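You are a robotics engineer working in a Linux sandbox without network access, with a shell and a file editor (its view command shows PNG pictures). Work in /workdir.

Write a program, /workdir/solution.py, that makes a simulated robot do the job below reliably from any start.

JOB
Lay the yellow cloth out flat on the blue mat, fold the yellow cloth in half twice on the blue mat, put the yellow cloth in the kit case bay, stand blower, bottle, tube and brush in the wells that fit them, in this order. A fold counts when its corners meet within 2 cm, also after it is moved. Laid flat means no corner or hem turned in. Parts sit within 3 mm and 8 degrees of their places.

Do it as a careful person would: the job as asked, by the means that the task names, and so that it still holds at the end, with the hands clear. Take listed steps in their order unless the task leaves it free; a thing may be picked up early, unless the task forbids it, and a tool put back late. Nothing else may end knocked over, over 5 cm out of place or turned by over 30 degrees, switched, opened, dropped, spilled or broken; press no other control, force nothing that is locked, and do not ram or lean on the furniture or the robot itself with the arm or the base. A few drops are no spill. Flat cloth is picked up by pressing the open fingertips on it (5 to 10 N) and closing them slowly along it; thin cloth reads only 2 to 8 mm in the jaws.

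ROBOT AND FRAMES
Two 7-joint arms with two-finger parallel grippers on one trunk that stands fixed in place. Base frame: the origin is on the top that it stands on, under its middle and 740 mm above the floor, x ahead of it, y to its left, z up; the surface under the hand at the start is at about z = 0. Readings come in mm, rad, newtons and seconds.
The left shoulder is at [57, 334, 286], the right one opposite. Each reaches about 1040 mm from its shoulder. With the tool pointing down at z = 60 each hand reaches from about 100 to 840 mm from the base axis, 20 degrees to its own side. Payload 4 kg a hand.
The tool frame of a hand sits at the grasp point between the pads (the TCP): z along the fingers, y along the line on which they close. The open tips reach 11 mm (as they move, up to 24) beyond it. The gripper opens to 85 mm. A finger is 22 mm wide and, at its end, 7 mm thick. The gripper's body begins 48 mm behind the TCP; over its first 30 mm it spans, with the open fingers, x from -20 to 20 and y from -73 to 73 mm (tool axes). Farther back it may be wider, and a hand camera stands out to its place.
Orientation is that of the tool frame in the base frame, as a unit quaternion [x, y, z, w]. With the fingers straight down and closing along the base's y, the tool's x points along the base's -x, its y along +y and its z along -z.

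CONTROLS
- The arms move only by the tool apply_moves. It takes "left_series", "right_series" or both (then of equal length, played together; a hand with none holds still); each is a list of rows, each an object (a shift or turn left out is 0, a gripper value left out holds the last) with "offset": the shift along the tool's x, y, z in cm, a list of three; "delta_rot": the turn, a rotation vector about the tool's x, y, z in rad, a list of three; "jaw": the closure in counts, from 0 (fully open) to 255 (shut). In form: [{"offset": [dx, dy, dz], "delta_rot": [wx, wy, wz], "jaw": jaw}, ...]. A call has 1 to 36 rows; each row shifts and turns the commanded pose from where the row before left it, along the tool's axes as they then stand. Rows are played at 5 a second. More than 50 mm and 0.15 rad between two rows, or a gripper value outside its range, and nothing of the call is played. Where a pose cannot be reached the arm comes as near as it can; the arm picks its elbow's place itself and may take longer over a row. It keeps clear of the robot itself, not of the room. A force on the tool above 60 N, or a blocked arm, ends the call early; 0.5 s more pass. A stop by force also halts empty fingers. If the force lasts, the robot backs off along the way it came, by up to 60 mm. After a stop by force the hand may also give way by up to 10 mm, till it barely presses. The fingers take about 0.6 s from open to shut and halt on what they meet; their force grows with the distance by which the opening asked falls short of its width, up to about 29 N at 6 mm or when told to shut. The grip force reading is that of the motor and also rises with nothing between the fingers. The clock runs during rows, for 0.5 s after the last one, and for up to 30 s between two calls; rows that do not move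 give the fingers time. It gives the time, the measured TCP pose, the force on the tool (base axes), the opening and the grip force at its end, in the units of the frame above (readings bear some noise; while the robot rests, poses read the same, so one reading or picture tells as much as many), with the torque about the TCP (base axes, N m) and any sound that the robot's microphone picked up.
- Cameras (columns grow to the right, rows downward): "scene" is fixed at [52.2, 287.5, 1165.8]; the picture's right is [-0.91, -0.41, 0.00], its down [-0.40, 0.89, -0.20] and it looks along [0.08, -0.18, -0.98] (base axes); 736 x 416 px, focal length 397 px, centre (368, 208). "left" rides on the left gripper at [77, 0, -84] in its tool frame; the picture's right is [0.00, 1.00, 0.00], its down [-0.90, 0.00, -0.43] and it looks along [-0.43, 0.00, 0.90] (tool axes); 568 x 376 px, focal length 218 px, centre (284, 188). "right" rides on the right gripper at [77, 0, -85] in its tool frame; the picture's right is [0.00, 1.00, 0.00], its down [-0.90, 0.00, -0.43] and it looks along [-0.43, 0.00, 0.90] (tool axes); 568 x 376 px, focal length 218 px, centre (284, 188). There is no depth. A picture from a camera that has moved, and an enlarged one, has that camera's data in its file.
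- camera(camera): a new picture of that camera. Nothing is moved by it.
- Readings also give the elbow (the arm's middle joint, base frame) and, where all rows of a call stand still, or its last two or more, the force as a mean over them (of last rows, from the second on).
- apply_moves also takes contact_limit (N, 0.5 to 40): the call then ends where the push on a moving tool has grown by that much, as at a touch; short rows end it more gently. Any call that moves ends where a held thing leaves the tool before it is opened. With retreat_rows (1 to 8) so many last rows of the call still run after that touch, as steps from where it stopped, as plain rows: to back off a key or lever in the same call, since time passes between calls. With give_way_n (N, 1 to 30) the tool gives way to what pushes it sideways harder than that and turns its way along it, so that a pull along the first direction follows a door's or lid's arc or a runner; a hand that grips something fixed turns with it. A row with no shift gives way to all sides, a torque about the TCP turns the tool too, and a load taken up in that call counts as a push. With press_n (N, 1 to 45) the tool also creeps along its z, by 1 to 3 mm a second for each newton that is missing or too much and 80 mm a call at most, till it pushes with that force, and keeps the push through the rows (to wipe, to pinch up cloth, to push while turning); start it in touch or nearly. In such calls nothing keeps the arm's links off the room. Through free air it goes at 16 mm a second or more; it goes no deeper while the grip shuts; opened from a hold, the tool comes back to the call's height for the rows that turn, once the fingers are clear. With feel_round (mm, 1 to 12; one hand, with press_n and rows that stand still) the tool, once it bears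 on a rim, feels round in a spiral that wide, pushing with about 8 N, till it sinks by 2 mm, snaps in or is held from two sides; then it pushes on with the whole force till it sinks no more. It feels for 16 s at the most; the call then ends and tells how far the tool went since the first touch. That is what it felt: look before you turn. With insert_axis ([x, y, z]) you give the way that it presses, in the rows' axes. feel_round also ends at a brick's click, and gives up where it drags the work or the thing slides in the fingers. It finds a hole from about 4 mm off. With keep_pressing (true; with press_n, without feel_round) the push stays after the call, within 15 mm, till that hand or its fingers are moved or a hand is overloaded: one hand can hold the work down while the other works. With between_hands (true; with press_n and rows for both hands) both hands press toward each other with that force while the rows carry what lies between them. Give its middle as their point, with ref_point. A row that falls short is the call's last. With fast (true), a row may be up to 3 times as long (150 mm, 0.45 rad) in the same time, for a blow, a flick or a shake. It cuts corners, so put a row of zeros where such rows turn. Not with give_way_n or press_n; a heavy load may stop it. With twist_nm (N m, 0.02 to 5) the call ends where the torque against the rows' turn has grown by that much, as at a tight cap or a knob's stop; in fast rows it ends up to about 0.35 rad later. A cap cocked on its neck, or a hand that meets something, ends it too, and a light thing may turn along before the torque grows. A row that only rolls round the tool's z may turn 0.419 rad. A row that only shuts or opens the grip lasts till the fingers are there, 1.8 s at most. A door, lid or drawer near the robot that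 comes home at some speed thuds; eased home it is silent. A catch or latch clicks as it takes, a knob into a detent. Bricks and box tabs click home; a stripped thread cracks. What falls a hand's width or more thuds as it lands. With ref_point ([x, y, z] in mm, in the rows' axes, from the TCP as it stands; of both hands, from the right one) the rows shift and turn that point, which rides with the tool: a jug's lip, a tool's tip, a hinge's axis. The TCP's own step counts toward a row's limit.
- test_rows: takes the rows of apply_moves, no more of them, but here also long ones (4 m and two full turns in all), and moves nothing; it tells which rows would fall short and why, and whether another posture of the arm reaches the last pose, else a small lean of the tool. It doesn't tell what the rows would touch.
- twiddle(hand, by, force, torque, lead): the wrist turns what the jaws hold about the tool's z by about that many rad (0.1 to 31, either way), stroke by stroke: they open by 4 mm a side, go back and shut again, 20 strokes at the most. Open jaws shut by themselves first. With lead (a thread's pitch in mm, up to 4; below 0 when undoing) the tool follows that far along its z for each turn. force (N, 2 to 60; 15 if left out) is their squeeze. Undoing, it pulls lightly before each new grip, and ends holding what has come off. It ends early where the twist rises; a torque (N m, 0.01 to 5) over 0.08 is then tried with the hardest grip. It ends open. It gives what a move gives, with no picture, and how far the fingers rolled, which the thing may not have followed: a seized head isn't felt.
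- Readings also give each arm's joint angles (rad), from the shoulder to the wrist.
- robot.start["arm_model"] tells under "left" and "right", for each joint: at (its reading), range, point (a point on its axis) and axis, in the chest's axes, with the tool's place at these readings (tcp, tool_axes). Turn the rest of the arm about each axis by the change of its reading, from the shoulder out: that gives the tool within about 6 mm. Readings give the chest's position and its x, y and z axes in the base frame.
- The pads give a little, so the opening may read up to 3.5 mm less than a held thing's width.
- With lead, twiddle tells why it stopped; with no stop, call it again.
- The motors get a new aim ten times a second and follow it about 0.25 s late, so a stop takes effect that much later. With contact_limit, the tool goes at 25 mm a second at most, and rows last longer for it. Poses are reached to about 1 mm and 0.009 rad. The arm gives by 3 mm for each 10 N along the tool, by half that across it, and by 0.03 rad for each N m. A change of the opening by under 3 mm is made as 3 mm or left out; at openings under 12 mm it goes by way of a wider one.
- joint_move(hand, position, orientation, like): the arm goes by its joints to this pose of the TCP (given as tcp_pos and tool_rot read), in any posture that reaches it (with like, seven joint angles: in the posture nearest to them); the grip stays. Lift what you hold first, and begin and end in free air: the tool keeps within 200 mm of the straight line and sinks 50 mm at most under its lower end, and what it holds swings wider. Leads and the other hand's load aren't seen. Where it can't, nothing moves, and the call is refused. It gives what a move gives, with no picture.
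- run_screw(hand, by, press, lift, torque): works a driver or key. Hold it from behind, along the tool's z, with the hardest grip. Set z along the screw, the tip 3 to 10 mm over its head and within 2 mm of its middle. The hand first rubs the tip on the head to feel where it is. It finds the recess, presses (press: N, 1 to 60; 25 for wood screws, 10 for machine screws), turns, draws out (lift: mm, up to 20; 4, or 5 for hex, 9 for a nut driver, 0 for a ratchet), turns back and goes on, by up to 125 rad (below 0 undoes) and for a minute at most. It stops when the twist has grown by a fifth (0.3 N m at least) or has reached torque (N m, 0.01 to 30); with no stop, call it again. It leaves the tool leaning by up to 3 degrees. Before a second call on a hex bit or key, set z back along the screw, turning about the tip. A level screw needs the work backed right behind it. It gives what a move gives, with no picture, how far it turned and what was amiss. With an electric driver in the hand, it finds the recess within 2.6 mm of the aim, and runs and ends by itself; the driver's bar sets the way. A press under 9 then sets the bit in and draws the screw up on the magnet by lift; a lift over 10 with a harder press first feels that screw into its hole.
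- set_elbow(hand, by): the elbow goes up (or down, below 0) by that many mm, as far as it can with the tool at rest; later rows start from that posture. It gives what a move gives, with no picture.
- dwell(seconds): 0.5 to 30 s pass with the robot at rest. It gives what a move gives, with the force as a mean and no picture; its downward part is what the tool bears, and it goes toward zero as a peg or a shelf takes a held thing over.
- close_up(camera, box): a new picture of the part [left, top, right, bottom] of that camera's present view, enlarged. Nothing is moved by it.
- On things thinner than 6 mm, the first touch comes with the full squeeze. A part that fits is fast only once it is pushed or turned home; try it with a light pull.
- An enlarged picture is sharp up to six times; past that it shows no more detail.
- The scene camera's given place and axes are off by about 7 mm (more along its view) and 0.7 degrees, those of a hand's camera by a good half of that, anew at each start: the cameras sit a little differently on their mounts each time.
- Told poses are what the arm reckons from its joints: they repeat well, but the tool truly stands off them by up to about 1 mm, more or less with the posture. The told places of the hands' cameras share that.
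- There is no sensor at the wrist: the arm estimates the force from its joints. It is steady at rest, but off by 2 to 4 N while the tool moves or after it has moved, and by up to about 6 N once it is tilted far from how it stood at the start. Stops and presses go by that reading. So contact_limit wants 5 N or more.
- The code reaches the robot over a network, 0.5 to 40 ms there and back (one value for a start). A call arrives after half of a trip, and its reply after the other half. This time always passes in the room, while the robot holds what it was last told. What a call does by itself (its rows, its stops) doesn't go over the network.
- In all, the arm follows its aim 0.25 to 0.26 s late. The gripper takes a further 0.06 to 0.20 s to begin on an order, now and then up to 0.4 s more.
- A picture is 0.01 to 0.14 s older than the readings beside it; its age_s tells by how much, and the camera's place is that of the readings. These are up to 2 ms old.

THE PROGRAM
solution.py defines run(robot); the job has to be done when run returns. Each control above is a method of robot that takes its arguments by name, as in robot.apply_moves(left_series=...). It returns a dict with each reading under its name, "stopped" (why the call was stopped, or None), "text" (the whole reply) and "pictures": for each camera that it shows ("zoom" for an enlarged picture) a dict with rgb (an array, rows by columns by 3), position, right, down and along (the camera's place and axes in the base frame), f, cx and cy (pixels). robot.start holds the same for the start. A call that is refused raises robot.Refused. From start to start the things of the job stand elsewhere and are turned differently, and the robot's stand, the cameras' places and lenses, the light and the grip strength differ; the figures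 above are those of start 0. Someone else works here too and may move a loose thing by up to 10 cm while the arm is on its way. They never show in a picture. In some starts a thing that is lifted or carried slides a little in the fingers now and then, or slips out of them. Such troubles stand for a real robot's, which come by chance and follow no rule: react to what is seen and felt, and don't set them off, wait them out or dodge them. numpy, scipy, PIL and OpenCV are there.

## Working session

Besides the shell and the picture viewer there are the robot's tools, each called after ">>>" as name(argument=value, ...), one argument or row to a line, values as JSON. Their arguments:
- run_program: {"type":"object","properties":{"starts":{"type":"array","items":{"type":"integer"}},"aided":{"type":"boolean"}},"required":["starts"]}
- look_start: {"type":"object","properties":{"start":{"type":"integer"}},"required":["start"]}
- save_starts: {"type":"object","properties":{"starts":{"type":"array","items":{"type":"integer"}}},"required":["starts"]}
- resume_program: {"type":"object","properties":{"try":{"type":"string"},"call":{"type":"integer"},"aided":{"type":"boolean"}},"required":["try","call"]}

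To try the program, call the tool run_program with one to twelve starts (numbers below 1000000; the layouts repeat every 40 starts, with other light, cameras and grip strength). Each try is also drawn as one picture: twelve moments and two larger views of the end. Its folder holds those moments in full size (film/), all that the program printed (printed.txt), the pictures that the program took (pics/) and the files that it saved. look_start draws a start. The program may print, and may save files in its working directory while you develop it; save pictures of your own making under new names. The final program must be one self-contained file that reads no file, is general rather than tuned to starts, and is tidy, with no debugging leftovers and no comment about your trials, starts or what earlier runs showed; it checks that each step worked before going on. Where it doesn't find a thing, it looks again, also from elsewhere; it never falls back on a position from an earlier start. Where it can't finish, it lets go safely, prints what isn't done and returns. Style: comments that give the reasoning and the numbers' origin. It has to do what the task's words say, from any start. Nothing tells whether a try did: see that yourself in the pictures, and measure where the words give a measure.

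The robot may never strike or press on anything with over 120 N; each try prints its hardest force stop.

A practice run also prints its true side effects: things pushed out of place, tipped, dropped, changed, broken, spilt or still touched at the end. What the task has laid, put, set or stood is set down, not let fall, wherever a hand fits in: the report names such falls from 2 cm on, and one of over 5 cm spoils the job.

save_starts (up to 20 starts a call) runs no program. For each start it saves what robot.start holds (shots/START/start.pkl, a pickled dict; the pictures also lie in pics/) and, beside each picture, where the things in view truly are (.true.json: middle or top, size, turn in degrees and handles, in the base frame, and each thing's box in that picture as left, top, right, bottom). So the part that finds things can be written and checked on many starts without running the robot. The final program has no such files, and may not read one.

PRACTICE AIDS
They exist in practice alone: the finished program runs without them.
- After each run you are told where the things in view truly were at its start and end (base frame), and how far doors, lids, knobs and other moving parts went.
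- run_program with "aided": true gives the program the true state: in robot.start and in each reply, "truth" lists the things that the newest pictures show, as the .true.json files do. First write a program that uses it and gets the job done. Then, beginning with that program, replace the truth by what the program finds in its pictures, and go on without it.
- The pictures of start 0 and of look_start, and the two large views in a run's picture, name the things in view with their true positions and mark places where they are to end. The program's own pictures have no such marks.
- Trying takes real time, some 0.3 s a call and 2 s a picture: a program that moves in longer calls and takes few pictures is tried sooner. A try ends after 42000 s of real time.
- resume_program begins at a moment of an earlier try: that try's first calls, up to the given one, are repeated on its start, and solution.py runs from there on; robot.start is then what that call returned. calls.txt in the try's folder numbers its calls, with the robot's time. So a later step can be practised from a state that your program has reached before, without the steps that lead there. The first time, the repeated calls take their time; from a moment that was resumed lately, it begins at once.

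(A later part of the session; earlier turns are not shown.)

```bash
cd /workdir; ls; ls dev | head -100; wc -l dev/{core,vision,survey,outline,hang,cloth,parts,spy,lib3,full}.py; cat mk
```

```text
__pycache__
dev
fl
lg
ll
mk
mont.py
pics
pl
runs
shots
solution.py
start0
summ.py
sv
cloth.py
cloth_old.py
cloth_v047.py
cloth_v056.py
cloth_v057.py
cloth_v058.py
cloth_v060.py
cloth_v2.py
cloth_v3.py
cloth_v4.py
core.py
corners.py
e1.py
e10.py
e11.py
e12.py
e13.py
e14.py
e15.py
e16.py
e17.py
e18.py
e19.py
e2.py
e20.py
e21.py
e22.py
e23.py
e24.py
e25.py
e26.py
e27.py
e28.py
e29.py
e3.py
e30.py
e31.py
e4.py
e5.py
e6.py
e7.py
e8.py
e9.py
ed.py
fake.py
fold.py
full.py
hang.py
lib0.py
lib1.py
lib2.py
lib3.py
looks.py
m009.pkl
mounts.pkl
off.py
outline.py
parts.py
parts_v047.py
picof.py
probe.py
spy.py
state
survey.py
t1.py
t10.py
t11.py
t12.py
t13.py
t14.py
t15.py
t16.py
t17.py
t18.py
t19.py
t2.py
t20.py
t21.py
t22.py
t23.py
t24.py
t25.py
t26.py
t27.py
t28.py
t29.py
t3.py
t30.py
t31.py
t32.py
t33.py
t34.py
t35.py
t36.py
t37.py
t38.py
t39.py
t4.py
t40.py
t41.py
   322 dev/core.py
   462 dev/vision.py
   135 dev/survey.py
   213 dev/outline.py
    80 dev/hang.py
   763 dev/cloth.py
   431 dev/parts.py
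    90 dev/spy.py
    30 dev/lib3.py
    11 dev/full.py
  2537 total
#!/bin/bash
cd /workdir/dev; for f in "$@"; do cat $f.py; echo; echo; done > ../solution.py; python3 -m py_compile ../solution.py
```

```bash
cd /workdir; cat dev/cloth.py
```

```text
# ---------------------------------------------------------------- handling the cloth

PRESS = 0.8       # the arm gives 3 mm for 10 N: this and the cloth's 1.7 mm press with about 8 N
INSET = 9.0       # of a pinch from the corner: the finger covers it, or it would fold round the finger
SLACK = 3.0       # left between two grips, since taut cloth would be pulled out of one
RIDGE = 1.4, 2.75  # one layer's ridge reads 1.5 to 2.4 in the jaws; less slips out, and more is two layers
EMPTY = 0.25      # shut jaws read 0.0, and 0.7 more for each layer between them
AJAR = 12.0       # the opening for stroking the cloth, which would wedge between shut fingertips
NEAR = 125.0      # the least x for hanging cloth, which then clears the mast's foot
HANG = np.array([350.0, 40.0, 470.0])  # the cloth's diagonal (424) then hangs clear of the case
HANG_YAWS = 135.0 + np.arange(-150, 151, 30)
WATCH = tilted([350, -220, 215], -90, 75)
ASIDE = {"left": tilted([430, 400, 330], 90, 30), "right": tilted([430, -330, 250], -90, 45)}
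RIM = 7.0         # of the table's white edge shows beyond the mat
# The held end's way onto the lower one: how far short of it, how high, and the lean of a hand that has it
# by its faces. A higher arch would lift the lower half; under a lower one the crease has to roll, and drags it.
ARCH = ((110, 118, 8), (62, 100, 18), (30, 62, 24), (10, 28, 28), (0, 12, 28))
LOOP = 7.0                # of the lower half goes into the crease's loop when it is trailed down
TRAIL = 228.0             # how far the lower end trails behind hands that are 120 high
NARROW = 0.75 * CLOTH     # tells a folded side from a whole one
OPEN = 0.87 * CLOTH ** 2  # with this area no more than corners and hems are turned in
LEANS = sorted(itertools.product((0, 5, -5, 10, -10, 15, -15, 20, -20, 28, 35), repeat=2), key=np.linalg.norm)
HEAP, FLAT, STRIP, PACKET, STOWED = range(5)
# How far an end is to overhang the table. A finger needs 6 mm to lift it from below, also of a layer
# that ends short; from 24 on, it droops out of the finger's reach.
OVERHANG = {STRIP: 14.0, PACKET: 17.0}


def holding(point, yaw, lean):
    """The pose that has the shut fingertips' middle at this point."""
    pose = Pose(point, yaw, lean)
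    return pose.moved(-tip_reach(0) * pose.axes[:, 2])


def tips_at(point, yaw, tilt):
    """The pose with the shut fingertips' middle above this point, and their lowest edge at its height."""
    return holding(point + HALF_FINGER * abs(np.sin(np.radians(tilt))) * UP, yaw, tilt * heading(yaw))


def tips_of(pose):
    return pose.pos + tip_reach(0) * pose.axes[:, 2]


def eased(hand, pose):
    """The pose, leant about its fingertips as little as it takes to be in reach."""
    away = unit((pose.wrist - SHOULDER[hand])[:2])
    options = (holding(tips_of(pose), pose.yaw, pose.lean + way * more * away) for more in range(0, 41, 4) for way in (1, -1))
    return next((option for option in options if in_reach(hand, option)), pose)


def abreast(middle, span, z, lean, turn=0.0):
    """Both hands side by side, closing along the bearing turn and leaning that way.
    So close together, they have their cameras on the outer sides and lean apart."""
    ahead, aside = heading(turn), heading(turn + 90)
    return {hand: eased(hand, holding(at_height(middle + SIDE[hand] * span / 2 * aside, z), turn + 270 * SIDE[hand],
                                      lean * ahead + 5 * SIDE[hand] * aside)) for hand in HANDS}


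def opened_back(poses, opening):
    """The same hands, opened so that their far fingertips stay where they are."""
    return {hand: pose.moved((tip_reach(0) - tip_reach(opening)) * pose.axes[:, 2]
                             - opening / 2 * np.sign(pose.axes[0, 1]) * pose.axes[:, 1])
            for hand, pose in poses.items()}


def shifted(poses, xy=(0, 0), z=0.0):
    return {hand: pose.moved(at_height(xy, z)) for hand, pose in poses.items()}


def span_of(poses):
    return tips_of(poses["left"]) - tips_of(poses["right"])


def spaced(poses, by):
    """Both hands' poses, this much further apart."""
    return {hand: pose.moved(SIDE[hand] * by / 2 * unit(span_of(poses))) for hand, pose in poses.items()}


@dataclass(frozen=True, eq=False)
class Mark:
    """A point of a hem at which a hand is to pinch it. The fingers shut across the hem,
    the outer one from 3 on the cloth; narrower pinches often push up no ridge."""
    rim: np.ndarray
    inward: np.ndarray
    opening: float = 31.0

    @property
    def depth(self):
        return self.opening + 3

    @property
    def point(self):
        """Where the fingertips meet."""
        return at_height(self.rim + self.depth * self.inward, 0)

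    @property
    def slide(self):
        """How far the hand slides while it shuts: the inner finger stays put, so the cloth isn't dragged."""
        return self.opening / 2 * self.inward


class CreaseMark(Mark):
    """Here the fingers shut along the hem, wholly on the cloth, and push up the start of a crease."""
    depth, slide = HALF_FINGER + 5, np.zeros(2)


def edge_marks(edge):
    return [Mark(rim, edge.inward) for rim in (edge.start + INSET * edge.along, edge.end - INSET * edge.along)]


@dataclass(frozen=True)
class Way:
    """Both hands' poses from a pinch to its release, and the mark that each one takes."""
    cost: float
    poses: list
    marks: dict


def cheapest(ways):
    return min(filter(None, ways), key=lambda way: way.cost, default=None)


class Cloth:
    """Lays the cloth out, folds it and puts it into the bay. It looks before each step and
    goes on from the state that it sees, so a step that failed is made good."""

    def __init__(self, site):
        self.site, self.arms = site, site.arms
        self.stage, self.tries, self.spreads, self.swept = HEAP, 0, 0, False
        self.held = 0  # the bearing that the hem faces by which it was last laid
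        self.random = np.random.default_rng(1)

    @property
    def middle(self):
        """Where the flat cloth is to lie: 18 inside the mat's far edge and 45 from the case."""
        return np.array([self.site.far - 18, self.site.case.outline()[:, 1].min() - 45]) - CLOTH / 2

    @property
    def brink(self):
        """The x of the table's far edge."""
        return self.site.far + RIM

    @property
    def overhang(self):
        return OVERHANG[self.stage]

    def floor(self, xy):
        return CASE_FLOOR if self.site.case.in_bay(xy) else 0.0

    def look(self):
        """Finds the cloth and checks on the case from afar, then takes the outline from four sides."""
        site = self.site
        site.travel({**site.lookout(self.middle[1], (380, 380)), "left": site.over_case()})
        whole = [site.eyes.look(hand) for hand in HANDS]
        site.follow_case(whole[0])
        rough = Outline(whole, (10, site.right), (site.far + 50, site.case.centre[1] + 140))
        low, high = rough.line.min(axis=0) - 30, rough.line.max(axis=0) + 30
        box, views = box_round((low + high) / 2, (high - low) / 2, 0, 20), []
        for reaches in ((380, 480), (480, 380)):
            site.travel(site.lookout(np.clip(rough.middle[1], -150, 220), reaches))
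            views += [site.eyes.look(hand, box) for hand in HANDS]
        outline = Outline(views, low, high, self.floor(rough.middle) + 1)
        if DEBUG: dump(outline, self)
        return outline

    def stage_of(self, outline):
        """What the outline shows. A heap can look like a fold, so it counts one step on at the most."""
        lengths = np.array(sorted(outline.side_pairs, key=sum))
        stray = max(outline.stray(edge) for edge in outline.sides)
        beyond = outline.line[:, 0].max() - self.site.far

        def sized(short, long):
            return all(low < length < high for pair, (low, high) in zip(lengths, (short, long)) for length in pair)

        # A fold whose corners miss by some mm leaves the cloth wider than its half by half of that.
        whole, half = (CLOTH - 17, CLOTH + 14), (CLOTH / 2 - 17, CLOTH / 2 + 11)
        packet = sized(half, half) and stray < 14
        stages = {STOWED: packet and self.site.case.in_bay(outline.line, -2), PACKET: packet and not self.site.case.in_bay(outline.middle),
                  STRIP: sized(half, whole) and stray < 14,
                  FLAT: sized(whole, whole) and stray < 14.5 and beyond < 4 and not outline.ears and outline.area > 0.96 * CLOTH ** 2}
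        log('sides', R0(lengths), round(stray, 1), len(outline.ears), round(outline.area / CLOTH ** 2, 3), round(beyond))
        return max((stage for stage, seen in stages.items() if seen and beyond < RIM + 32 and stage <= self.stage + 1), default=HEAP)

    # ------------------------------------------------------------ pinching

    def has_room(self, hand, pose, opening, margin=8.0):
        return in_reach(hand, pose) and self.site.clearance(hand_balls(pose, opening)) > margin

    @staticmethod
    def pressed(poses, opening, slide):
        """Where the hands press on the mat with open fingers if, on shutting, they are to slide to these poses."""
        return shifted(poses, -np.asarray(slide), tip_reach(opening) - tip_reach(0) - PRESS)

    def pinch(self, poses, opening, slide=(0, 0)):
        """Presses the fingertips on the cloth, shuts them and lifts them just off it. Returns the jaws' openings."""
        start = self.pressed(poses, opening, slide)
        self.arms.go(Step(shifted(start, z=13), speed=120), Step(start, speed=30), Step(rows=1),
                     Step(shifted(poses, z=-PRESS), dict.fromkeys(poses, 0), rows=7), Step(rows=2),
                     Step(shifted(poses, z=6), speed=30), Step(rows=1))
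        log('pinch', [self.arms.width(h) for h in poses])
        return {hand: self.arms.width(hand) for hand in poses}

    def unpinch(self, poses, opening, slide=(0, 0)):
        """Undoes a pinch: the fingertips press on the cloth and draw its ridge flat as they open."""
        end = self.pressed(poses, opening + 3, slide)
        self.arms.go(Step(shifted(poses, z=-PRESS), speed=30), Step(end, dict.fromkeys(poses, opening + 3), rows=7),
                     Step(rows=1), Step(shifted(end, z=9), speed=30), Step(shifted(end, z=70)))

    def pair_way(self, marks, stations):
        """The best way for both hands through these pairs of points, closing across the line between them.
        They lean along it as little as it takes to have reach and room. None if no way does."""
        ways, opening = [], marks[0].opening + 4
        for first, *cameras in itertools.product((0, 1), (0, 180), (0, 180)):
            ends = {"left": first, "right": 1 - first}
            turns = np.unwrap([bearing(pair[first] - pair[1 - first]) for pair in stations], period=360)
            if np.abs(wrap(turns - 90)).max() > 112:  # the arms would cross
                continue
            yaws, apart = {}, {}
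            for hand, camera in zip(HANDS, cameras):
                halfway = Pose(stations[len(turns) // 2][ends[hand]], turns.mean() + camera)
                yaws[hand] = turns - turns.mean() + unwound(hand, halfway).yaw
                apart[hand] = SIDE[hand] * (-1 if camera else 1)

            def poses_at(index, leans):
                return {hand: tips_at(stations[index][ends[hand]], yaws[hand][index], apart[hand] * lean)
                        for hand, lean in zip(HANDS, leans)}

            def fits(poses):
                return (all(self.has_room(hand, pose, opening) for hand, pose in poses.items())
                        and hands_gap(poses, opening) > 4 and arms_gap(poses) > 10)

            take = next((leans for leans in LEANS if fits(poses_at(0, leans)) and fits(shifted(poses_at(0, leans), -marks[0].slide))), None)
            lay = take and next((leans for leans in LEANS if fits(poses_at(-1, leans))), None)
            for start, end in ((take, take), (take, lay)) if lay else ():
                poses = [{hand: eased(hand, pose) for hand, pose in poses_at(index, leans).items()}
                         for index, leans in enumerate(np.linspace(start, end, len(stations)))]
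                if all(fits(pair) for pair in poses):
                    turning = sum(abs(yaws[hand][0] - self.arms.aim[hand].yaw) for hand in HANDS) / 40
                    ways.append(Way(np.abs([start, end]).sum() + np.ptp(turns) / 6 + turning, poses,
                                    {hand: marks[index] for hand, index in ends.items()}))
                    break
        return cheapest(ways)

    def trailing_way(self, marks, lead, hang, end, outward, run):
        """The way to lift the cloth by these marks till it hangs free, and to trail it down for the length
        of run till the hands are at either side of end. What faced the bearing lead then faces outward."""
        points, back, swing = np.array([mark.point for mark in marks]), -heading(outward), wrap(outward - lead)
        start, end = points.mean(axis=0), at_height(end, self.floor(end))

        def station(middle, share):
            return middle + turned(points - start, share * swing)

        # The hands rise over the cloth's middle, so that it isn't dragged.
        up = at_height(start[:2] + 0.45 * hang * np.mean([mark.inward for mark in marks], axis=0), hang + CASE_TOP)
        up[0] = max(up[0], NEAR)
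        top = end + at_height(run * back, hang + CASE_TOP - end[2])
        stations = [points, station(start + [0.1, 0.1, 0.3] * (up - start), 0)]
        stations += [station(up + share * (top - up), share) for share in np.linspace(0, 1, int(abs(swing) / 25) + 3)]
        # The lower hem is either brushed along the mat before it lies down, or drawn in over the table's
        # edge, which catches what is tucked under and turns it out.
        down = ((0, hang - 70), (55, hang - 95), (150, 0.42 * hang)) if outward else ((0, hang), (40, hang - 14), (0.42 * hang, 0.72 * hang))
        # The flap beyond the pinch comes down straight, or it would catch on the mat and tuck under.
        stations += [station(end + at_height((run - gone) * back, z), 1) for gone, z in down + (
            (run - 14, 30), (run - 17, 11), (run - 14, 3), (run, 0))]
        return self.pair_way(marks, stations)

    def get_ready(self, ready, opening, onward):
        """Brings the open hands to these poses. Returns whether they can go on from there through the further ones."""
        for limit in (30, 10):
            self.site.unwind(limit)
            self.site.travel(ready, opening)
            if self.arms.can_follow(onward):
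                return True
        return False

    def take(self, outline, way):
        """Pinches one layer of the cloth at the way's marks, after a last look from just above; more widely if a hand
        gets no ridge. Returns the way's further poses, spaced to suit the grips, and the opening that the pinch
        began with; None if the hands can't go there or took hold badly."""
        marks, shifts = way.marks, {}
        if not self.get_ready(shifted(way.poses[0], -marks["left"].slide, 70), marks["left"].opening, way.poses):
< truncated lines 282-533 >
...      Its corners aren't touched, so they stay flat. Returns whether the hands could take it."""
        for way in sorted(filter(None, (self.crease_way(outline, across) for across in (0, 90))), key=lambda way: way.cost):
            path, _ = self.take(outline, way) or (None, None)
            if path:
                self.arms.go(*(Step(poses, speed=130) for poses in path[:-5]), Step(rows=4),
                             *(Step(poses, speed=speed) for poses, speed in zip(path[-5:], (100, 110, 140, 70, 40))))
                if DEBUG: both(self.site, 'laid', [])
                # The ridge stands up between the fingers. The rear ones tip it over by its top, since at its foot they would drag the strip.
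                self.arms.go(Step(shifted(path[-1], (0, 9), 1.5), dict.fromkeys(HANDS, 22), rows=3), Step(rows=1),
                             *(Step(shifted(path[-1], (0, ahead), z), speed=35) for ahead, z in ((7, 8), (20, 8), (31, 3), (31, 15))),
                             Step(shifted(path[-1], (0, 31), 80)))
                return True
        return False

    def corner_seen(self, hand, guess):
        """Where that hand's camera shows the far corner on its side; None unless near guess."""
        ahead, aside = heading(0), SIDE[hand] * heading(90)
        view = self.site.eyes.look(hand, box_round(guess, 70, 0, 5))
        steps, lanes = np.arange(50, -50, -0.5), np.arange(-8, 9, 4)[:, None, None]

        def yellow(spots):
            return view.sample(view.colours["yellow"], at_height(spots, 2)) > 0.5

        def first_yellow(start, way):
            return np.median(steps[np.argmax(yellow(start + lanes * left_of(way) + steps[:, None] * way), axis=1)])

        out = first_yellow(guess - 55 * aside, ahead)
        over = first_yellow(guess + (out - 20) * ahead, aside)
        out = first_yellow(guess + (over - 20) * aside, ahead)
        corner = guess + out * ahead + over * aside
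        log('corner', hand, R0(corner))
        if DEBUG: keep_view(view, guess, ahead, aside)
        return corner if max(abs(out), abs(over)) < 49 and yellow(corner[None] - 10 * (ahead + aside)).all() else None

    def end_seen(self, guesses):
        """Both corners of the far end; None unless it lies straight and has its whole width."""
        seen = {hand: self.corner_seen(hand, guesses[hand]) for hand in HANDS}
        if any(corner is None for corner in seen.values()):
            return None
        line = seen["left"] - seen["right"]
        return seen if abs((line - guesses["left"] + guesses["right"])[1]) < 18 and abs(line[0]) < 27 else None

    def faces_brink(self, end):
        """Whether this end of the folded cloth lies so that both hands can take it at the table's far edge."""
        return abs(wrap(bearing(-end.inward))) < 12 and end.length < NARROW and abs(end.middle[1]) < 90

    def drag_to_brink(self, end):
        """A strip buckles when it is pushed lengthwise. So it is drawn by a ridge of its top layer, and the crease takes the other along."""
        start = abreast(end.middle + 80 * end.inward, end.length - 30, 0, 0, wrap(bearing(-end.inward)))
        there = abreast((self.brink + self.overhang - 80, end.middle[1]), end.length - 30, 0, 0)
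        self.site.travel(shifted(start, z=70), 34)
        held = min(self.pinch(start, 34).values()) > EMPTY
        if held:
            self.arms.go(Step(shifted(there, z=5), speed=40), Step(rows=1))
        self.unpinch(there if held else start, 34)
        if DEBUG: both(self.site, 'dragged', [])
        if not held:
            raise Trouble("the strip wasn't pinched up")

    def push_to_brink(self, end, crease):
        """A packet is short enough to be pushed by its crease, with the sides of the open fingers. The crease gives by
        up to 10 mm, so it may take a second push, and a packet that lies askew is pushed with the fingers askew the other way."""
        by, lie = self.brink + self.overhang + 3 * (self.tries - 1) - end.middle[0], wrap(bearing(crease.inward))
        last = lie - 2 * wrap(bearing(-end.inward))

        def behind(gap, z, turn):
            return {"left": Pose(at_height(crease.middle - (gap + HALF_FINGER, 0), z + tip_reach(JAW_MAX)), 180 + turn)}

        self.site.travel({"right": ASIDE["right"], **behind(20, 70, lie)})
        self.arms.go(Step(behind(20, 12, lie), speed=100), Step(behind(20, 1.5, lie), speed=30), Step(behind(-by, 1.5, last), speed=35),
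                     Step(rows=1), Step(behind(8 - by, 1.5, last), speed=40), Step(behind(8 - by, 80, last)))
        if DEBUG: both(self.site, 'pushed', ['left'])

    def short_of_brink(self, end):
        return min(end.start[0], end.end[0], end.middle[0] - 4) < self.brink + self.overhang / 2

    def take_overhang(self, end, onward):
        """A pinch from above takes only the top layer, and leaves the hem bent. So the end that overhangs the table is
        taken by its faces: the far fingers lift it from below, and the near ones shut on it. onward gives the poses
        that are to follow, for the hands' span. Returns the y of their middle, that span and each grip's depth."""
        y, span = end.middle[1], end.length - 2 * HALF_FINGER

        def under(out, z, opening=JAW_MAX):
            return opened_back(abreast((self.brink + out, y), span, z, 30), opening)

        if not self.get_ready(under(32, 70), JAW_MAX, [under(32, -26), under(4, -3)] + onward(span)):
            raise Trouble("the hands can't carry the cloth from the table's edge")
        seen = self.end_seen({hand: np.array([self.brink + self.overhang, y + SIDE[hand] * end.length / 2]) for hand in HANDS})
        if DEBUG: both(self.site, 'ready')
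        if seen is None or min(corner[0] for corner in seen.values()) < self.brink + self.overhang / 3:
            raise Trouble("the cloth's end doesn't overhang the table")
        y, span = (seen["left"][1] + seen["right"][1]) / 2, seen["left"][1] - seen["right"][1] - 2 * HALF_FINGER
        # The end sticks to the far pad, which rises along its arc about the table's edge. A stiff crease would slip back under
        # that fingertip, so it stays below the top till the near one is just over the cloth; then the near one keeps its height.
        shutting = [Step(under(3.5, 6 - min(opening, 18) / 2, opening), dict.fromkeys(HANDS, opening))
                    for opening in (70, 55, 42, 30, 23, 18, 13, 8, 4, 0)]
        self.arms.go(Step(under(32, -26), speed=90), Step(under(7, -26), speed=40), Step(under(3.5, -3), speed=30),
                     Step(rows=1), *shutting, Step(rows=2))
        if DEBUG: both(self.site, 'shut', [])
        if min(self.arms.width(hand) for hand in HANDS) < EMPTY:
            self.arms.go(Step(under(3, 5, 30), dict.fromkeys(HANDS, 30), rows=3), Step(under(38, 5, 30), speed=40), Step(under(38, 70, 30)))
            raise Trouble("the cloth's end wasn't taken by its faces")
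        return y, span - 2, {hand: max(seen[hand][0] - self.brink, self.overhang - 3) + 6 for hand in HANDS}  # the far finger draws some in as it rises

    def stroke(self, edge, span, turn=0.0):
        """The end that was held stays bent up. So the fingertips stroke it down toward its edge, whose middle is given."""
        way = [abreast(edge - short * heading(turn), span, self.floor(edge) + z, 5, turn) for short, z in ((42, 60), (38, 20), (12, 7), (12, 60))]
        self.arms.go(Step(way[0], dict.fromkeys(HANDS, AJAR), rows=4), Step(way[1], speed=80), Step(way[2], speed=35), Step(rows=2),
                     Step(shifted(way[2], z=12), speed=40), Step(way[3]))
        if DEBUG: both(self.site, 'stroked', [])

    def land(self, span, depths, seen):
        """Brings the held end down on the lower one, whose corners were seen. The arch may drag those along, so the
        hands look again before they come down. The far fingers then lie between the halves, and are drawn out level."""
        def follow(stations, speed):
            y = (seen["left"][1] + seen["right"][1]) / 2
            path = [{hand: abreast((seen[hand][0] - depths[hand] - short, y), span, z, lean)[hand] for hand in HANDS}
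                    for short, z, lean in stations]
            self.arms.go(*(Step(poses, speed=speed) for poses in path), Step(rows=2))
            return path[-1]

        log('depths', R0(list(depths.values())))
        follow(ARCH[:3], 80)
        for _ in range(3):
            if DEBUG: both(self.site, 'close', [])
            before, seen = seen, self.end_seen(seen) or seen
            if max(seen[hand][0] - before[hand][0] for hand in HANDS) < 3:
                break
            follow(ARCH[2:3], 40)
        poses = opened_back(follow(ARCH[3:], 50), 18)
        if DEBUG: both(self.site, 'landed', [])
        out = max(depths.values()) + 3
        self.arms.go(Step(poses, dict.fromkeys(HANDS, 18), rows=3), Step(rows=1), Step(shifted(poses, (out, 0)), speed=35),
                     Step(shifted(poses, (out + 20, 0), 30), speed=60), Step(shifted(poses, (out + 20, 0), 70)))
        if DEBUG: both(self.site, 'released', [])
        self.stroke((seen["left"] + seen["right"]) / 2, span)

    def fold_again(self, outline):
        """Hangs the strip from its far end, trails half of it down, and brings the held end back onto the lower one.
        The strip is drawn in over the table's edge like a tablecloth, which keeps its lower end straight."""
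        end, home = outline.side(0), self.site.far - 16

        def trailing(span):
            return [abreast((home - gone, 0), span, z, 0) for gone, z in ((-78, CLOTH + 3), (-78, 170), (-13, 140), (TRAIL, 120))]

        if self.short_of_brink(end):
            self.drag_to_brink(end)
        y, span, depths = self.take_overhang(end, trailing)
        self.arms.go(Step(abreast((self.brink - 5, y), span, 60, 20), speed=80), Step(abreast((self.brink - 10, y), span, 200, 5), speed=130),
                     Step(abreast((self.brink - 10, y), span, CLOTH + 3, 0), speed=130))
        planned = {hand: np.array([home, SIDE[hand] * (span / 2 + HALF_FINGER + 1)]) for hand in HANDS}
        first, *others = trailing(span)
        for _ in range(3):
            self.arms.go(Step(first, speed=130), Step(rows=5), *(Step(poses, speed=100) for poses in others), Step(rows=3))
            if DEBUG: both(self.site, 'half')
            seen = self.end_seen(planned)
            more = seen and max(corner[0] - home for corner in seen.values())
            if seen and more > 8:
                self.arms.go(Step(shifted(self.arms.aim, (-more, 0)), speed=60), Step(rows=2))
                seen = self.end_seen(planned)
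            if seen and min(corner[0] - home for corner in seen.values()) > -28:  # else the hem is tucked in
                return self.land(span, depths, seen)
        raise Trouble("the lower half didn't come to lie straight")

    def stow(self, outline):
        """Takes the packet by its free ends, which keeps the corners together, and trails it into the bay, crease
        first. That comes 17 from the bay's near wall, which leaves the fingers room at the far one."""
        end, turn = outline.side(0), self.site.case.turn
        ahead, grip = heading(turn), self.site.case.place(BAY_MIDDLE + (15 - BAY_HALF[0] + CLOTH / 2 - self.overhang, 0))

        def laying(span):
            return [abreast((self.brink - 70, end.middle[1]), span, 195, 0), abreast(grip - 140 * ahead, span, 195, 0, turn)] + [
                abreast(grip - back * ahead, span, CASE_FLOOR + z, lean, turn)
                for back, z, lean in ((140, 151, 0), (95, 111, 4), (30, 38, 12), (0, 9, 15))]

        if self.short_of_brink(end):
            return self.push_to_brink(end, outline.side(180))
        y, span, depths = self.take_overhang(end, laying)
        path = laying(span)
        self.arms.go(Step(abreast((self.brink - 5, y), span, 50, 20), speed=70), Step(abreast((self.brink - 30, y), span, 130, 8), speed=100),
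                     *(Step(poses, speed=120) for poses in path[:2]), Step(rows=4),
                     *(Step(poses, speed=speed) for poses, speed in zip(path[2:], (80, 90, 90, 50))), Step(rows=2))
        if DEBUG: both(self.site, 'laid', [])
        poses = shifted(path[-1], 9 * ahead, tip_reach(18) - tip_reach(0))
        self.arms.go(Step(poses, dict.fromkeys(HANDS, 18), rows=3), Step(rows=1), Step(shifted(poses, 12 * ahead, 6), speed=30),
                     Step({hand: eased(hand, pose) for hand, pose in shifted(poses, 22 * ahead, 70).items()}, speed=60))
        if DEBUG: both(self.site, 'released', [])
        self.stroke(grip + np.mean(list(depths.values())) * ahead, span, turn)

    def advance(self, outline):
        """The next step for a cloth in this stage. If it lies wrong for that, or the step keeps failing, it is laid out anew."""
        if self.stage == FLAT and (self.tries < 3 and self.smooth(outline) or self.tries < 5 and self.fold_once(outline)):
            return
        if self.stage in (STRIP, PACKET) and self.tries <= (3 if self.stage == STRIP else 5) and self.faces_brink(outline.side(0)):
            (self.fold_again if self.stage == STRIP else self.stow)(outline)
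        else:
            self.stage = HEAP
            self.flatten(outline)

    def recover(self):
        """After a step that failed: lowers what is still held onto the mat, and frees the hands."""
        arms = self.arms
        holders = [hand for hand in HANDS if arms.jaw[hand] < 5 and arms.width(hand) > EMPTY]
        if holders:
            hand, idle = holders[0], OTHER[holders[0]]
            arms.move(Step(jaws={idle: 40}, rows=3), Step({idle: arms.aim[idle].raised(50)}, speed=100))
            arms.move(Step({idle: ASIDE[idle]}))
            # It is first lifted clear of the table's edge, over which it would pull itself down.
            yaw, (x, y) = SIDE[hand] * np.clip(SIDE[hand] * arms.aim[hand].yaw, 45, 240), self.middle
            for point in ((x + 40, y, HANG[2]), (x + 110, y, 400), (x - 110, y, 25)):
                step = Step({hand: eased(hand, holding(point, yaw, (0, 0)))}, speed=130)
                if arms.move(step) and arms.winding(hand) > 30 and arms.aim[hand].pos[2] > CRUISE:
                    arms.unwind(hand)
                    arms.move(step)
        self.site.withdraw()

    def finish(self):
        for _ in range(ROUNDS):
            try:
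                outline = self.look()
                stage = self.stage_of(outline)
                self.stage, self.tries = stage, self.tries + 1 if stage == self.stage else 1
                log('STAGE', self.stage, SPY.cloth(), SPY.spreadof())
                if DEBUG: SPY.stages.append(self.stage); SPY.check_stop(self)
                if self.stage == STOWED:
                    return
                self.advance(outline)
            except Trouble as trouble:
                print("Trying again:", trouble)
                self.recover()
        raise Trouble("the cloth didn't come to lie as it should")
```

```bash
cd /workdir; sed -n 280,535p dev/cloth.py
```

```text
        marks, shifts = way.marks, {}
        if not self.get_ready(shifted(way.poses[0], -marks["left"].slide, 70), marks["left"].opening, way.poses):
            return None
        log('way', round(way.cost), [(round(p.yaw), round(p.lean @ heading(p.yaw))) for q in (way.poses[0], way.poses[-1]) for p in q.values()])
        for hand, mark in marks.items():
            shift = outline.shift_in(self.site.eyes.look(hand, box_round(mark.rim, 55, 0, 5)), mark.rim + 8 * mark.inward)
            if shift is None and self.stage == HEAP:  # high folds shift with the point of view
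                return None
            if shift is None:
                raise Trouble("the cloth is no longer where it was")
            shifts[hand] = at_height(shift + outline.rim(mark.rim, mark.inward) * mark.inward, 0)
        for wider, nearer in ((0, 0), (8, 12)):
            mark = replace(marks["left"], opening=marks["left"].opening + wider)
            poses = spaced({hand: pose.moved(shifts[hand] + mark.point - marks["left"].point) for hand, pose in way.poses[0].items()}, -nearer)
            if not all(self.has_room(hand, pose, mark.opening + 4, 5) for hand, pose in shifted(poses, -mark.slide).items()):
                return None
            widths = self.pinch(poses, mark.opening, mark.slide).values()
            if RIDGE[0] < min(widths) and max(widths) < RIDGE[1]:
                more = np.linalg.norm(span_of(poses)) - np.linalg.norm(span_of(way.poses[0])) - SLACK
                return [spaced(pair, more) for pair in way.poses[1:]], mark.opening
            self.unpinch(poses, mark.opening, mark.slide)
            if max(widths) > RIDGE[1] or self.stage != HEAP:
                break
        return None

    # ------------------------------------------------------------ laying it flat

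    @staticmethod
    def handles(outline):
        """The stretches of hem by which the cloth can be trailed out, each with its flaws in mm."""
        if outline.area < OPEN:
            return outline.hems + [(edge, 60 + (CLOTH - edge.length) / 3) for edge in outline.hem_parts if 120 < edge.length < CLOTH - 25]

        def eared(tip):
            return any(np.linalg.norm(ear.tip - tip) < 30 for ear in outline.ears)

        def cut(tip):
            return np.linalg.norm(outline.line - tip, axis=1).min() * (1.5 if eared(tip) else 0.7)

        # A corner that is held stays as it is, so a hem should have its full length and no ear.
        sides = [(Edge(side.start + cut(side.start) * side.along, side.end - cut(side.end) * side.along), 25) for side in outline.sides]
        return [(edge, flaws + 2 * abs(CLOTH - edge.length) + 25 * (eared(edge.start) + eared(edge.end))) for edge, flaws in outline.hems + sides]

    def spread(self, outline):
        """Trails the cloth out by the neatest hem, or by a long part of one. Returns whether it did.
        A corner that tucked under tends to do so again, so chance has a growing share in the choice."""
        plans = []
        for number, (edge, flaws) in enumerate(sorted(self.handles(outline), key=lambda pair: pair[1])[:5]):
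            marks, lead = edge_marks(edge), bearing(-edge.inward)
            for outward in (0, 180):
                if abs(wrap(outward - lead)) < 125 and max(mark.rim[0] for mark in marks) < self.site.far + 3:
                    end = self.middle + (CLOTH / 2 - marks[0].depth + outward / 30) * heading(outward)
                    run = self.brink + 45 - end[0] if outward else min(end[0] - NEAR, 370)
                    way = self.trailing_way(marks, lead, np.hypot(CLOTH, CLOTH - edge.length) - marks[0].depth + 5, end, outward, run)
                    if way:
                        # Only the table's edge turns tucks out, and only in a hem that it hasn't just had.
                        tucks_stay = (outline.area > OPEN) * (45 * (outward == 0) + 45 * (abs(wrap(lead - self.held)) < 45))
                        plans.append((flaws + tucks_stay + way.cost / 4 + self.random.uniform(0, 6 * self.spreads), number, way, outward))
        tried = []
        for _, number, way, outward in sorted(plans, key=lambda plan: plan[0]):
            if number not in tried and len(tried) < 3:
                tried.append(number)
                log('spread', round(np.linalg.norm(span_of(way.poses[0])) + 2 * INSET), 'faces', round(bearing(-way.marks['left'].inward)), 'to', outward)
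                path, opening = self.take(outline, way) or (None, None)
                if path:
                    self.arms.go(*(Step(poses, speed=150) for poses in path[:-7]), Step(rows=4),
                                 *(Step(poses, speed=speed) for poses, speed in zip(path[-7:-1], (150, 100, 130, 130, 50, 40))))
                    self.unpinch(path[-1], opening, -(opening / 2 + 1.5) * heading(outward))
                    self.held = outward
                    return True
        return False

    def sweep(self, ear):
        """Turns out a corner that is folded over on top. A shut fingertip catches the flap from the inside,
        rises with it, tips it over its fold and smooths it down. Returns whether a hand had the room."""
        ways = []
        for hand, side, tilt in itertools.product(HANDS, (90, -90), (0, 12, -12, 24)):
            first = unwound(hand, tips_at(at_height(ear.tip, 0), bearing(ear.inward) + side, tilt))
            way = [first.moved(at_height((inside + 7) * ear.inward, z)) for inside, z in (
                (2 * ear.gap + 18, 15), (2 * ear.gap + 18, 3), (2 * ear.gap - 4, 3), (ear.gap, 8), (ear.gap - 8, 8),
                (ear.gap - 18, 1.5), (ear.gap - 28, 1.5), (ear.gap - 28, 70))]
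            if all(self.has_room(hand, pose, 0) for pose in way):
                ways.append((abs(tilt) + abs(first.yaw - self.arms.aim[hand].yaw) / 20, hand, way))
        if not ways:
            return False
        _, hand, way = min(ways, key=lambda option: option[0])
        log('sweep', hand, R0(ear.tip), round(ear.gap))
        self.site.travel({hand: way[0].raised(55), OTHER[hand]: ASIDE[OTHER[hand]]}, 0)
        self.arms.go(*(Step({hand: pose}, speed=speed) for pose, speed in zip(way, (120, 30, 50, 50, 50, 40, 40, 120))))
        return True

    def smooth(self, outline):
        """Wrinkles keep their shape and leave the cloth out of square. So the fingertips press on it near two corners
        and slide apart: it follows them, since they have more friction than the mat, till it is taut. This is done along both
        diagonals, or along two opposite sides, whichever fall shorter. Returns whether any fell short by more than 7 mm."""
        tips = outline.tips
        marks = [Mark(tip, unit(outline.middle - tip), 28) for tip in tips]

        def lack(pair):
            return CLOTH * np.sqrt(2 - (pair[1] - pair[0]) % 2) - np.linalg.norm(tips[pair[1]] - tips[pair[0]])

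        pairs = max((((0, 2), (1, 3)), ((0, 1), (2, 3)), ((1, 2), (0, 3))), key=lambda pairs: max(map(lack, pairs)))
        log('lack', R0([lack(p) for p in ((0, 2), (1, 3), (0, 1), (2, 3), (1, 2), (0, 3))]))
        if max(map(lack, pairs)) < 7:
            return False
        for pair in sorted(pairs, key=lack):
            ends = [marks[index] for index in pair]
            points = np.array([mark.point for mark in ends])
            pull = (min(lack(pair), 35) + 9) / 2 * unit(points[0] - points[1])
            way = lack(pair) > 2 and self.pair_way(ends, [points, points + [pull, -pull]])
            if way:
                start, end = (shifted(poses, z=-PRESS) for poses in way.poses)
                self.site.travel(shifted(start, z=70), AJAR)
                self.arms.go(Step(shifted(start, z=13), speed=120), Step(start, speed=30), Step(rows=1), Step(end, speed=15),
                             Step(rows=1), Step(shifted(end, z=9), speed=30), Step(shifted(end, z=70)))
                if DEBUG: both(self.site, 'pulled', [])
        return True

    def corner_pinch(self, corner):
        """The left hand's pose and opening for pinching up a corner of the outline; None if it has no room."""
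        edge = max(corner.before, corner.after, key=lambda edge: edge.length)
        if edge.length > 35 and corner.angle > 60:
            closing, opening = edge.inward, 30.0
            inset = min(self.random.uniform(16, 56), edge.length - 15)
            point = corner.tip + inset * (edge.along if edge is corner.after else -edge.along) + (3 + opening / 2) * closing
        else:
            closing, opening = left_of(corner.inward), 40.0
            point = corner.tip + (corner.gap + 20) * corner.inward
        options = [unwound("left", tips_at(at_height(point, self.floor(point)), bearing(closing) + side, tilt))
                   for tilt in (0, 12, -12, 24, 36) for side in (90, -90)]
        options = [pose for pose in options if point[0] < self.site.far - 15
                   and self.has_room("left", pose, opening + 4) and in_reach("left", pose.raised(150))]
        pose = min(options, key=lambda pose: np.linalg.norm(pose.lean) + 0.05 * abs(pose.yaw - 100), default=None)
        return pose and (pose, opening)

    def take_corner(self, outline):
        """Lifts the cloth by the bend of its outline that looks most like one of its corners. Chance
        has a share in the choice, lest the same heap come about again and again."""
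        def looks(corner):
            return (min(corner.before.length, corner.after.length, 50) - abs(corner.angle - 78) - 3 * corner.gap
                    + self.random.uniform(0, 20))

        pinches = filter(None, map(self.corner_pinch, sorted(outline.corners, key=looks, reverse=True)))
        for pose, opening in itertools.islice(pinches, 3):
            log('corner', R0(pose.pos), opening, R0(pose.lean), R0(np.sort(np.linalg.norm(SPY.corners()[:, :2] - pose.pos[:2], axis=1))) if SPY.truth else '')
            self.site.unwind(20)
            self.site.travel({"left": pose.raised(70), "right": ASIDE["right"]}, opening)
            if self.pinch({"left": pose}, opening)["left"] > EMPTY:
                self.arms.go(Step({"left": pose.raised(150)}, speed=120))
                return
            self.unpinch({"left": pose}, opening)
        raise Trouble("no corner of the cloth could be pinched up")

    def scan(self):
        """Hangs the cloth from the left hand and turns it before the right one's camera."""
        yaws = HANG_YAWS if self.arms.aim["left"].yaw < HANG_YAWS.mean() else HANG_YAWS[::-1]
        self.arms.go(Step({"left": tips_at(HANG, yaws[0], 0), "right": WATCH}, {"right": JAW_MAX}, speed=150), Step(rows=8))
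        if self.arms.winding("right") > 15:
            self.arms.unwind("right")
        views = {}
        for yaw in yaws:
            self.arms.go(Step({"left": tips_at(HANG, yaw, 0)}, rows=5), Step(rows=3))
            views[yaw] = self.site.eyes.look("right", box_round(HANG, 100, HANG[2] - 430, HANG[2] - 130))
        if DEBUG: dump_scan(HANG, views)
        return Drape(HANG, views)

    def snatch(self, tip):
        """Turns this tip of the hanging cloth toward the right hand, which takes it. Returns the spot, or None."""
        yaw = HANG_YAWS.mean() + np.clip(wrap(-62 - tip.facing - HANG_YAWS.mean()), -150, 150)
        facing = np.clip(wrap(tip.facing + yaw), -70, -45)
        spot = HANG + turned(tip.point - 16 * unit(tip.point), yaw) - at_height(18 * heading(facing), 0)
        pose = tilted(spot, facing, 70)
        ready, there = (pose.moved(-back * pose.axes[:, 2]) for back in (100, tip_reach(0)))
        if not (in_reach("right", ready) and self.has_room("right", there, 56)):
            log('no reach', R0(spot), round(facing))
            return None
        turn_rows = int(abs(yaw - self.arms.aim["left"].yaw) / 6) + 1
        self.arms.go(Step({"left": tips_at(HANG, yaw, 0), "right": ready}, {"right": 56}, rows=turn_rows), Step(rows=10))
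        self.arms.go(Step({"right": there}, speed=80), Step(jaws={"right": 0}, rows=4), Step(rows=1))
        log('snatch', round(tip.distance), round(tip.seen, 1), round(np.linalg.norm(tip.point[:2])), R0(spot), round(facing), self.arms.width("right"))
        if self.arms.width("right") > EMPTY:
            return spot
        self.arms.go(Step(jaws={"right": 56}, rows=2), Step({"right": ready}))
        return None

    def lay_from_air(self, spot):
        """Swings the line between the two grips level, and trails the cloth onto the mat toward the
        robot. The grips stay crumpled, but the hem that hung lowest comes to lie free and straight."""
        span = np.linalg.norm(spot - HANG) - 4
        far, y = self.site.far, self.middle[1] - 10
        yaws = {"left": 90 if self.arms.aim["left"].yaw < 180 else 255, "right": -90}
        way = [{hand: eased(hand, holding([far + dx, y + SIDE[hand] * span / 2, z], yaws[hand], (0, 0))) for hand in HANDS}
               for dx, z in ((30, 335), (-35, 270), (-165, 140), (-285, 25), (-315, 10))]
        now, first, swing = dict(self.arms.aim), unit(HANG - spot), []
        for share in np.linspace(0, 1, 7)[1:]:
            line = span * unit((1 - share) * first + share * np.array([0, 1, 0]))
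            upper = HANG + [share, share, share ** 2] * ([far + 30, y + span / 2, 335] - HANG)
            poses = {hand: now[hand].toward(way[0][hand], share) for hand in HANDS}
            swing.append({hand: holding(point, pose.yaw, pose.lean)
                          for (hand, pose), point in zip(poses.items(), (upper, upper - line))})
        self.arms.go(*(Step(poses, speed=150) for poses in swing), Step(rows=5))
        log('level', round(span), [self.arms.width(h) for h in HANDS])
        if DEBUG: SPY.peek()
        self.arms.go(*(Step(poses, speed=140) for poses in way[1:]),
                     Step(shifted(way[-1], z=6), dict.fromkeys(HANDS, 36), rows=3), Step(rows=2),
                     Step(shifted(way[-1], z=90), speed=150))

    def flatten(self, outline):
        """Held at both ends of a hem, the cloth falls open. A heap shows no hem, so it is first hung
        from one corner, which brings the next ones out along its lower rim."""
        self.swept = outline.area > OPEN and not self.swept and (any([self.sweep(ear) for ear in outline.ears])
                                                                 or not outline.ears and self.smooth(outline))
        if self.swept:
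            return
        self.spreads += 1
        if self.spreads <= (8 if outline.area > 0.8 * CLOTH ** 2 else 3):
            if self.spread(outline) or outline.area > 0.9 * CLOTH ** 2 and self.spreads < 4:
                return
        self.spreads = 0
        self.take_corner(outline)
        tips = sorted((tip for tip in self.scan().tips if 200 < tip.distance < 345), key=lambda tip: -tip.promise)
        log('tips', R0([(t.distance, t.promise) for t in tips[:4]]))
        for tip in tips[:3]:
            spot = self.snatch(tip)
            if spot is not None:
                self.lay_from_air(spot)
                return
        raise Trouble("no second corner of the hanging cloth could be taken")

    # ------------------------------------------------------------ folding and stowing

    def crease_way(self, outline, across):
        """The way to lift the cloth by the middles of the side that faces across and of the opposite one, and to trail it
        down toward the case, which is then not in the way. The strip is to lie midway between the shoulders, along x,
        with its far end overhanging the table."""
        sides, hang = [outline.side(across), outline.side(across + 180)], CLOTH / 2 + 8
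        line = sides[0].middle - sides[1].middle
        end, ways = np.array([self.brink + OVERHANG[STRIP] - CLOTH / 2 - 3, CLOTH / 4 - 14]), []
        for lead in bearing(line) + np.array([90, -90]):
            marks, swing = [CreaseMark(side.middle - LOOP / 2 * heading(lead), side.inward, 36) for side in sides], wrap(90 - lead)
            points = np.array([mark.point for mark in marks])
            start = points.mean(axis=0)
            up, top = np.array([end[0], min(start[1], -30), hang + CASE_TOP]), at_height(end - (0, 240), hang + CASE_TOP)
            stations = [points, points + 0.6 * hang * UP]
            stations += [up + share * (top - up) + turned(points - start, share * swing) for share in np.linspace(0, 1, int(abs(swing) / 25) + 3)]
            stations += [at_height(end - (0, back), z) + turned(points - start, swing)
                         for back, z in ((240, hang), (240 - 0.3 * hang, 0.76 * hang), (30, 25), (8, 8), (0, 1.6))]
            if abs(swing) < 125:
                ways.append(self.pair_way(marks, stations))
        return cheapest(ways)

    def fold_once(self, outline):
        """Lifted along its middle, the cloth hangs with its halves face to face, and is trailed down so.
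        Its corners aren't touched, so they stay flat. Returns whether the hands could take it."""
        for way in sorted(filter(None, (self.crease_way(outline, across) for across in (0, 90))), key=lambda way: way.cost):
            path, _ = self.take(outline, way) or (None, None)
```

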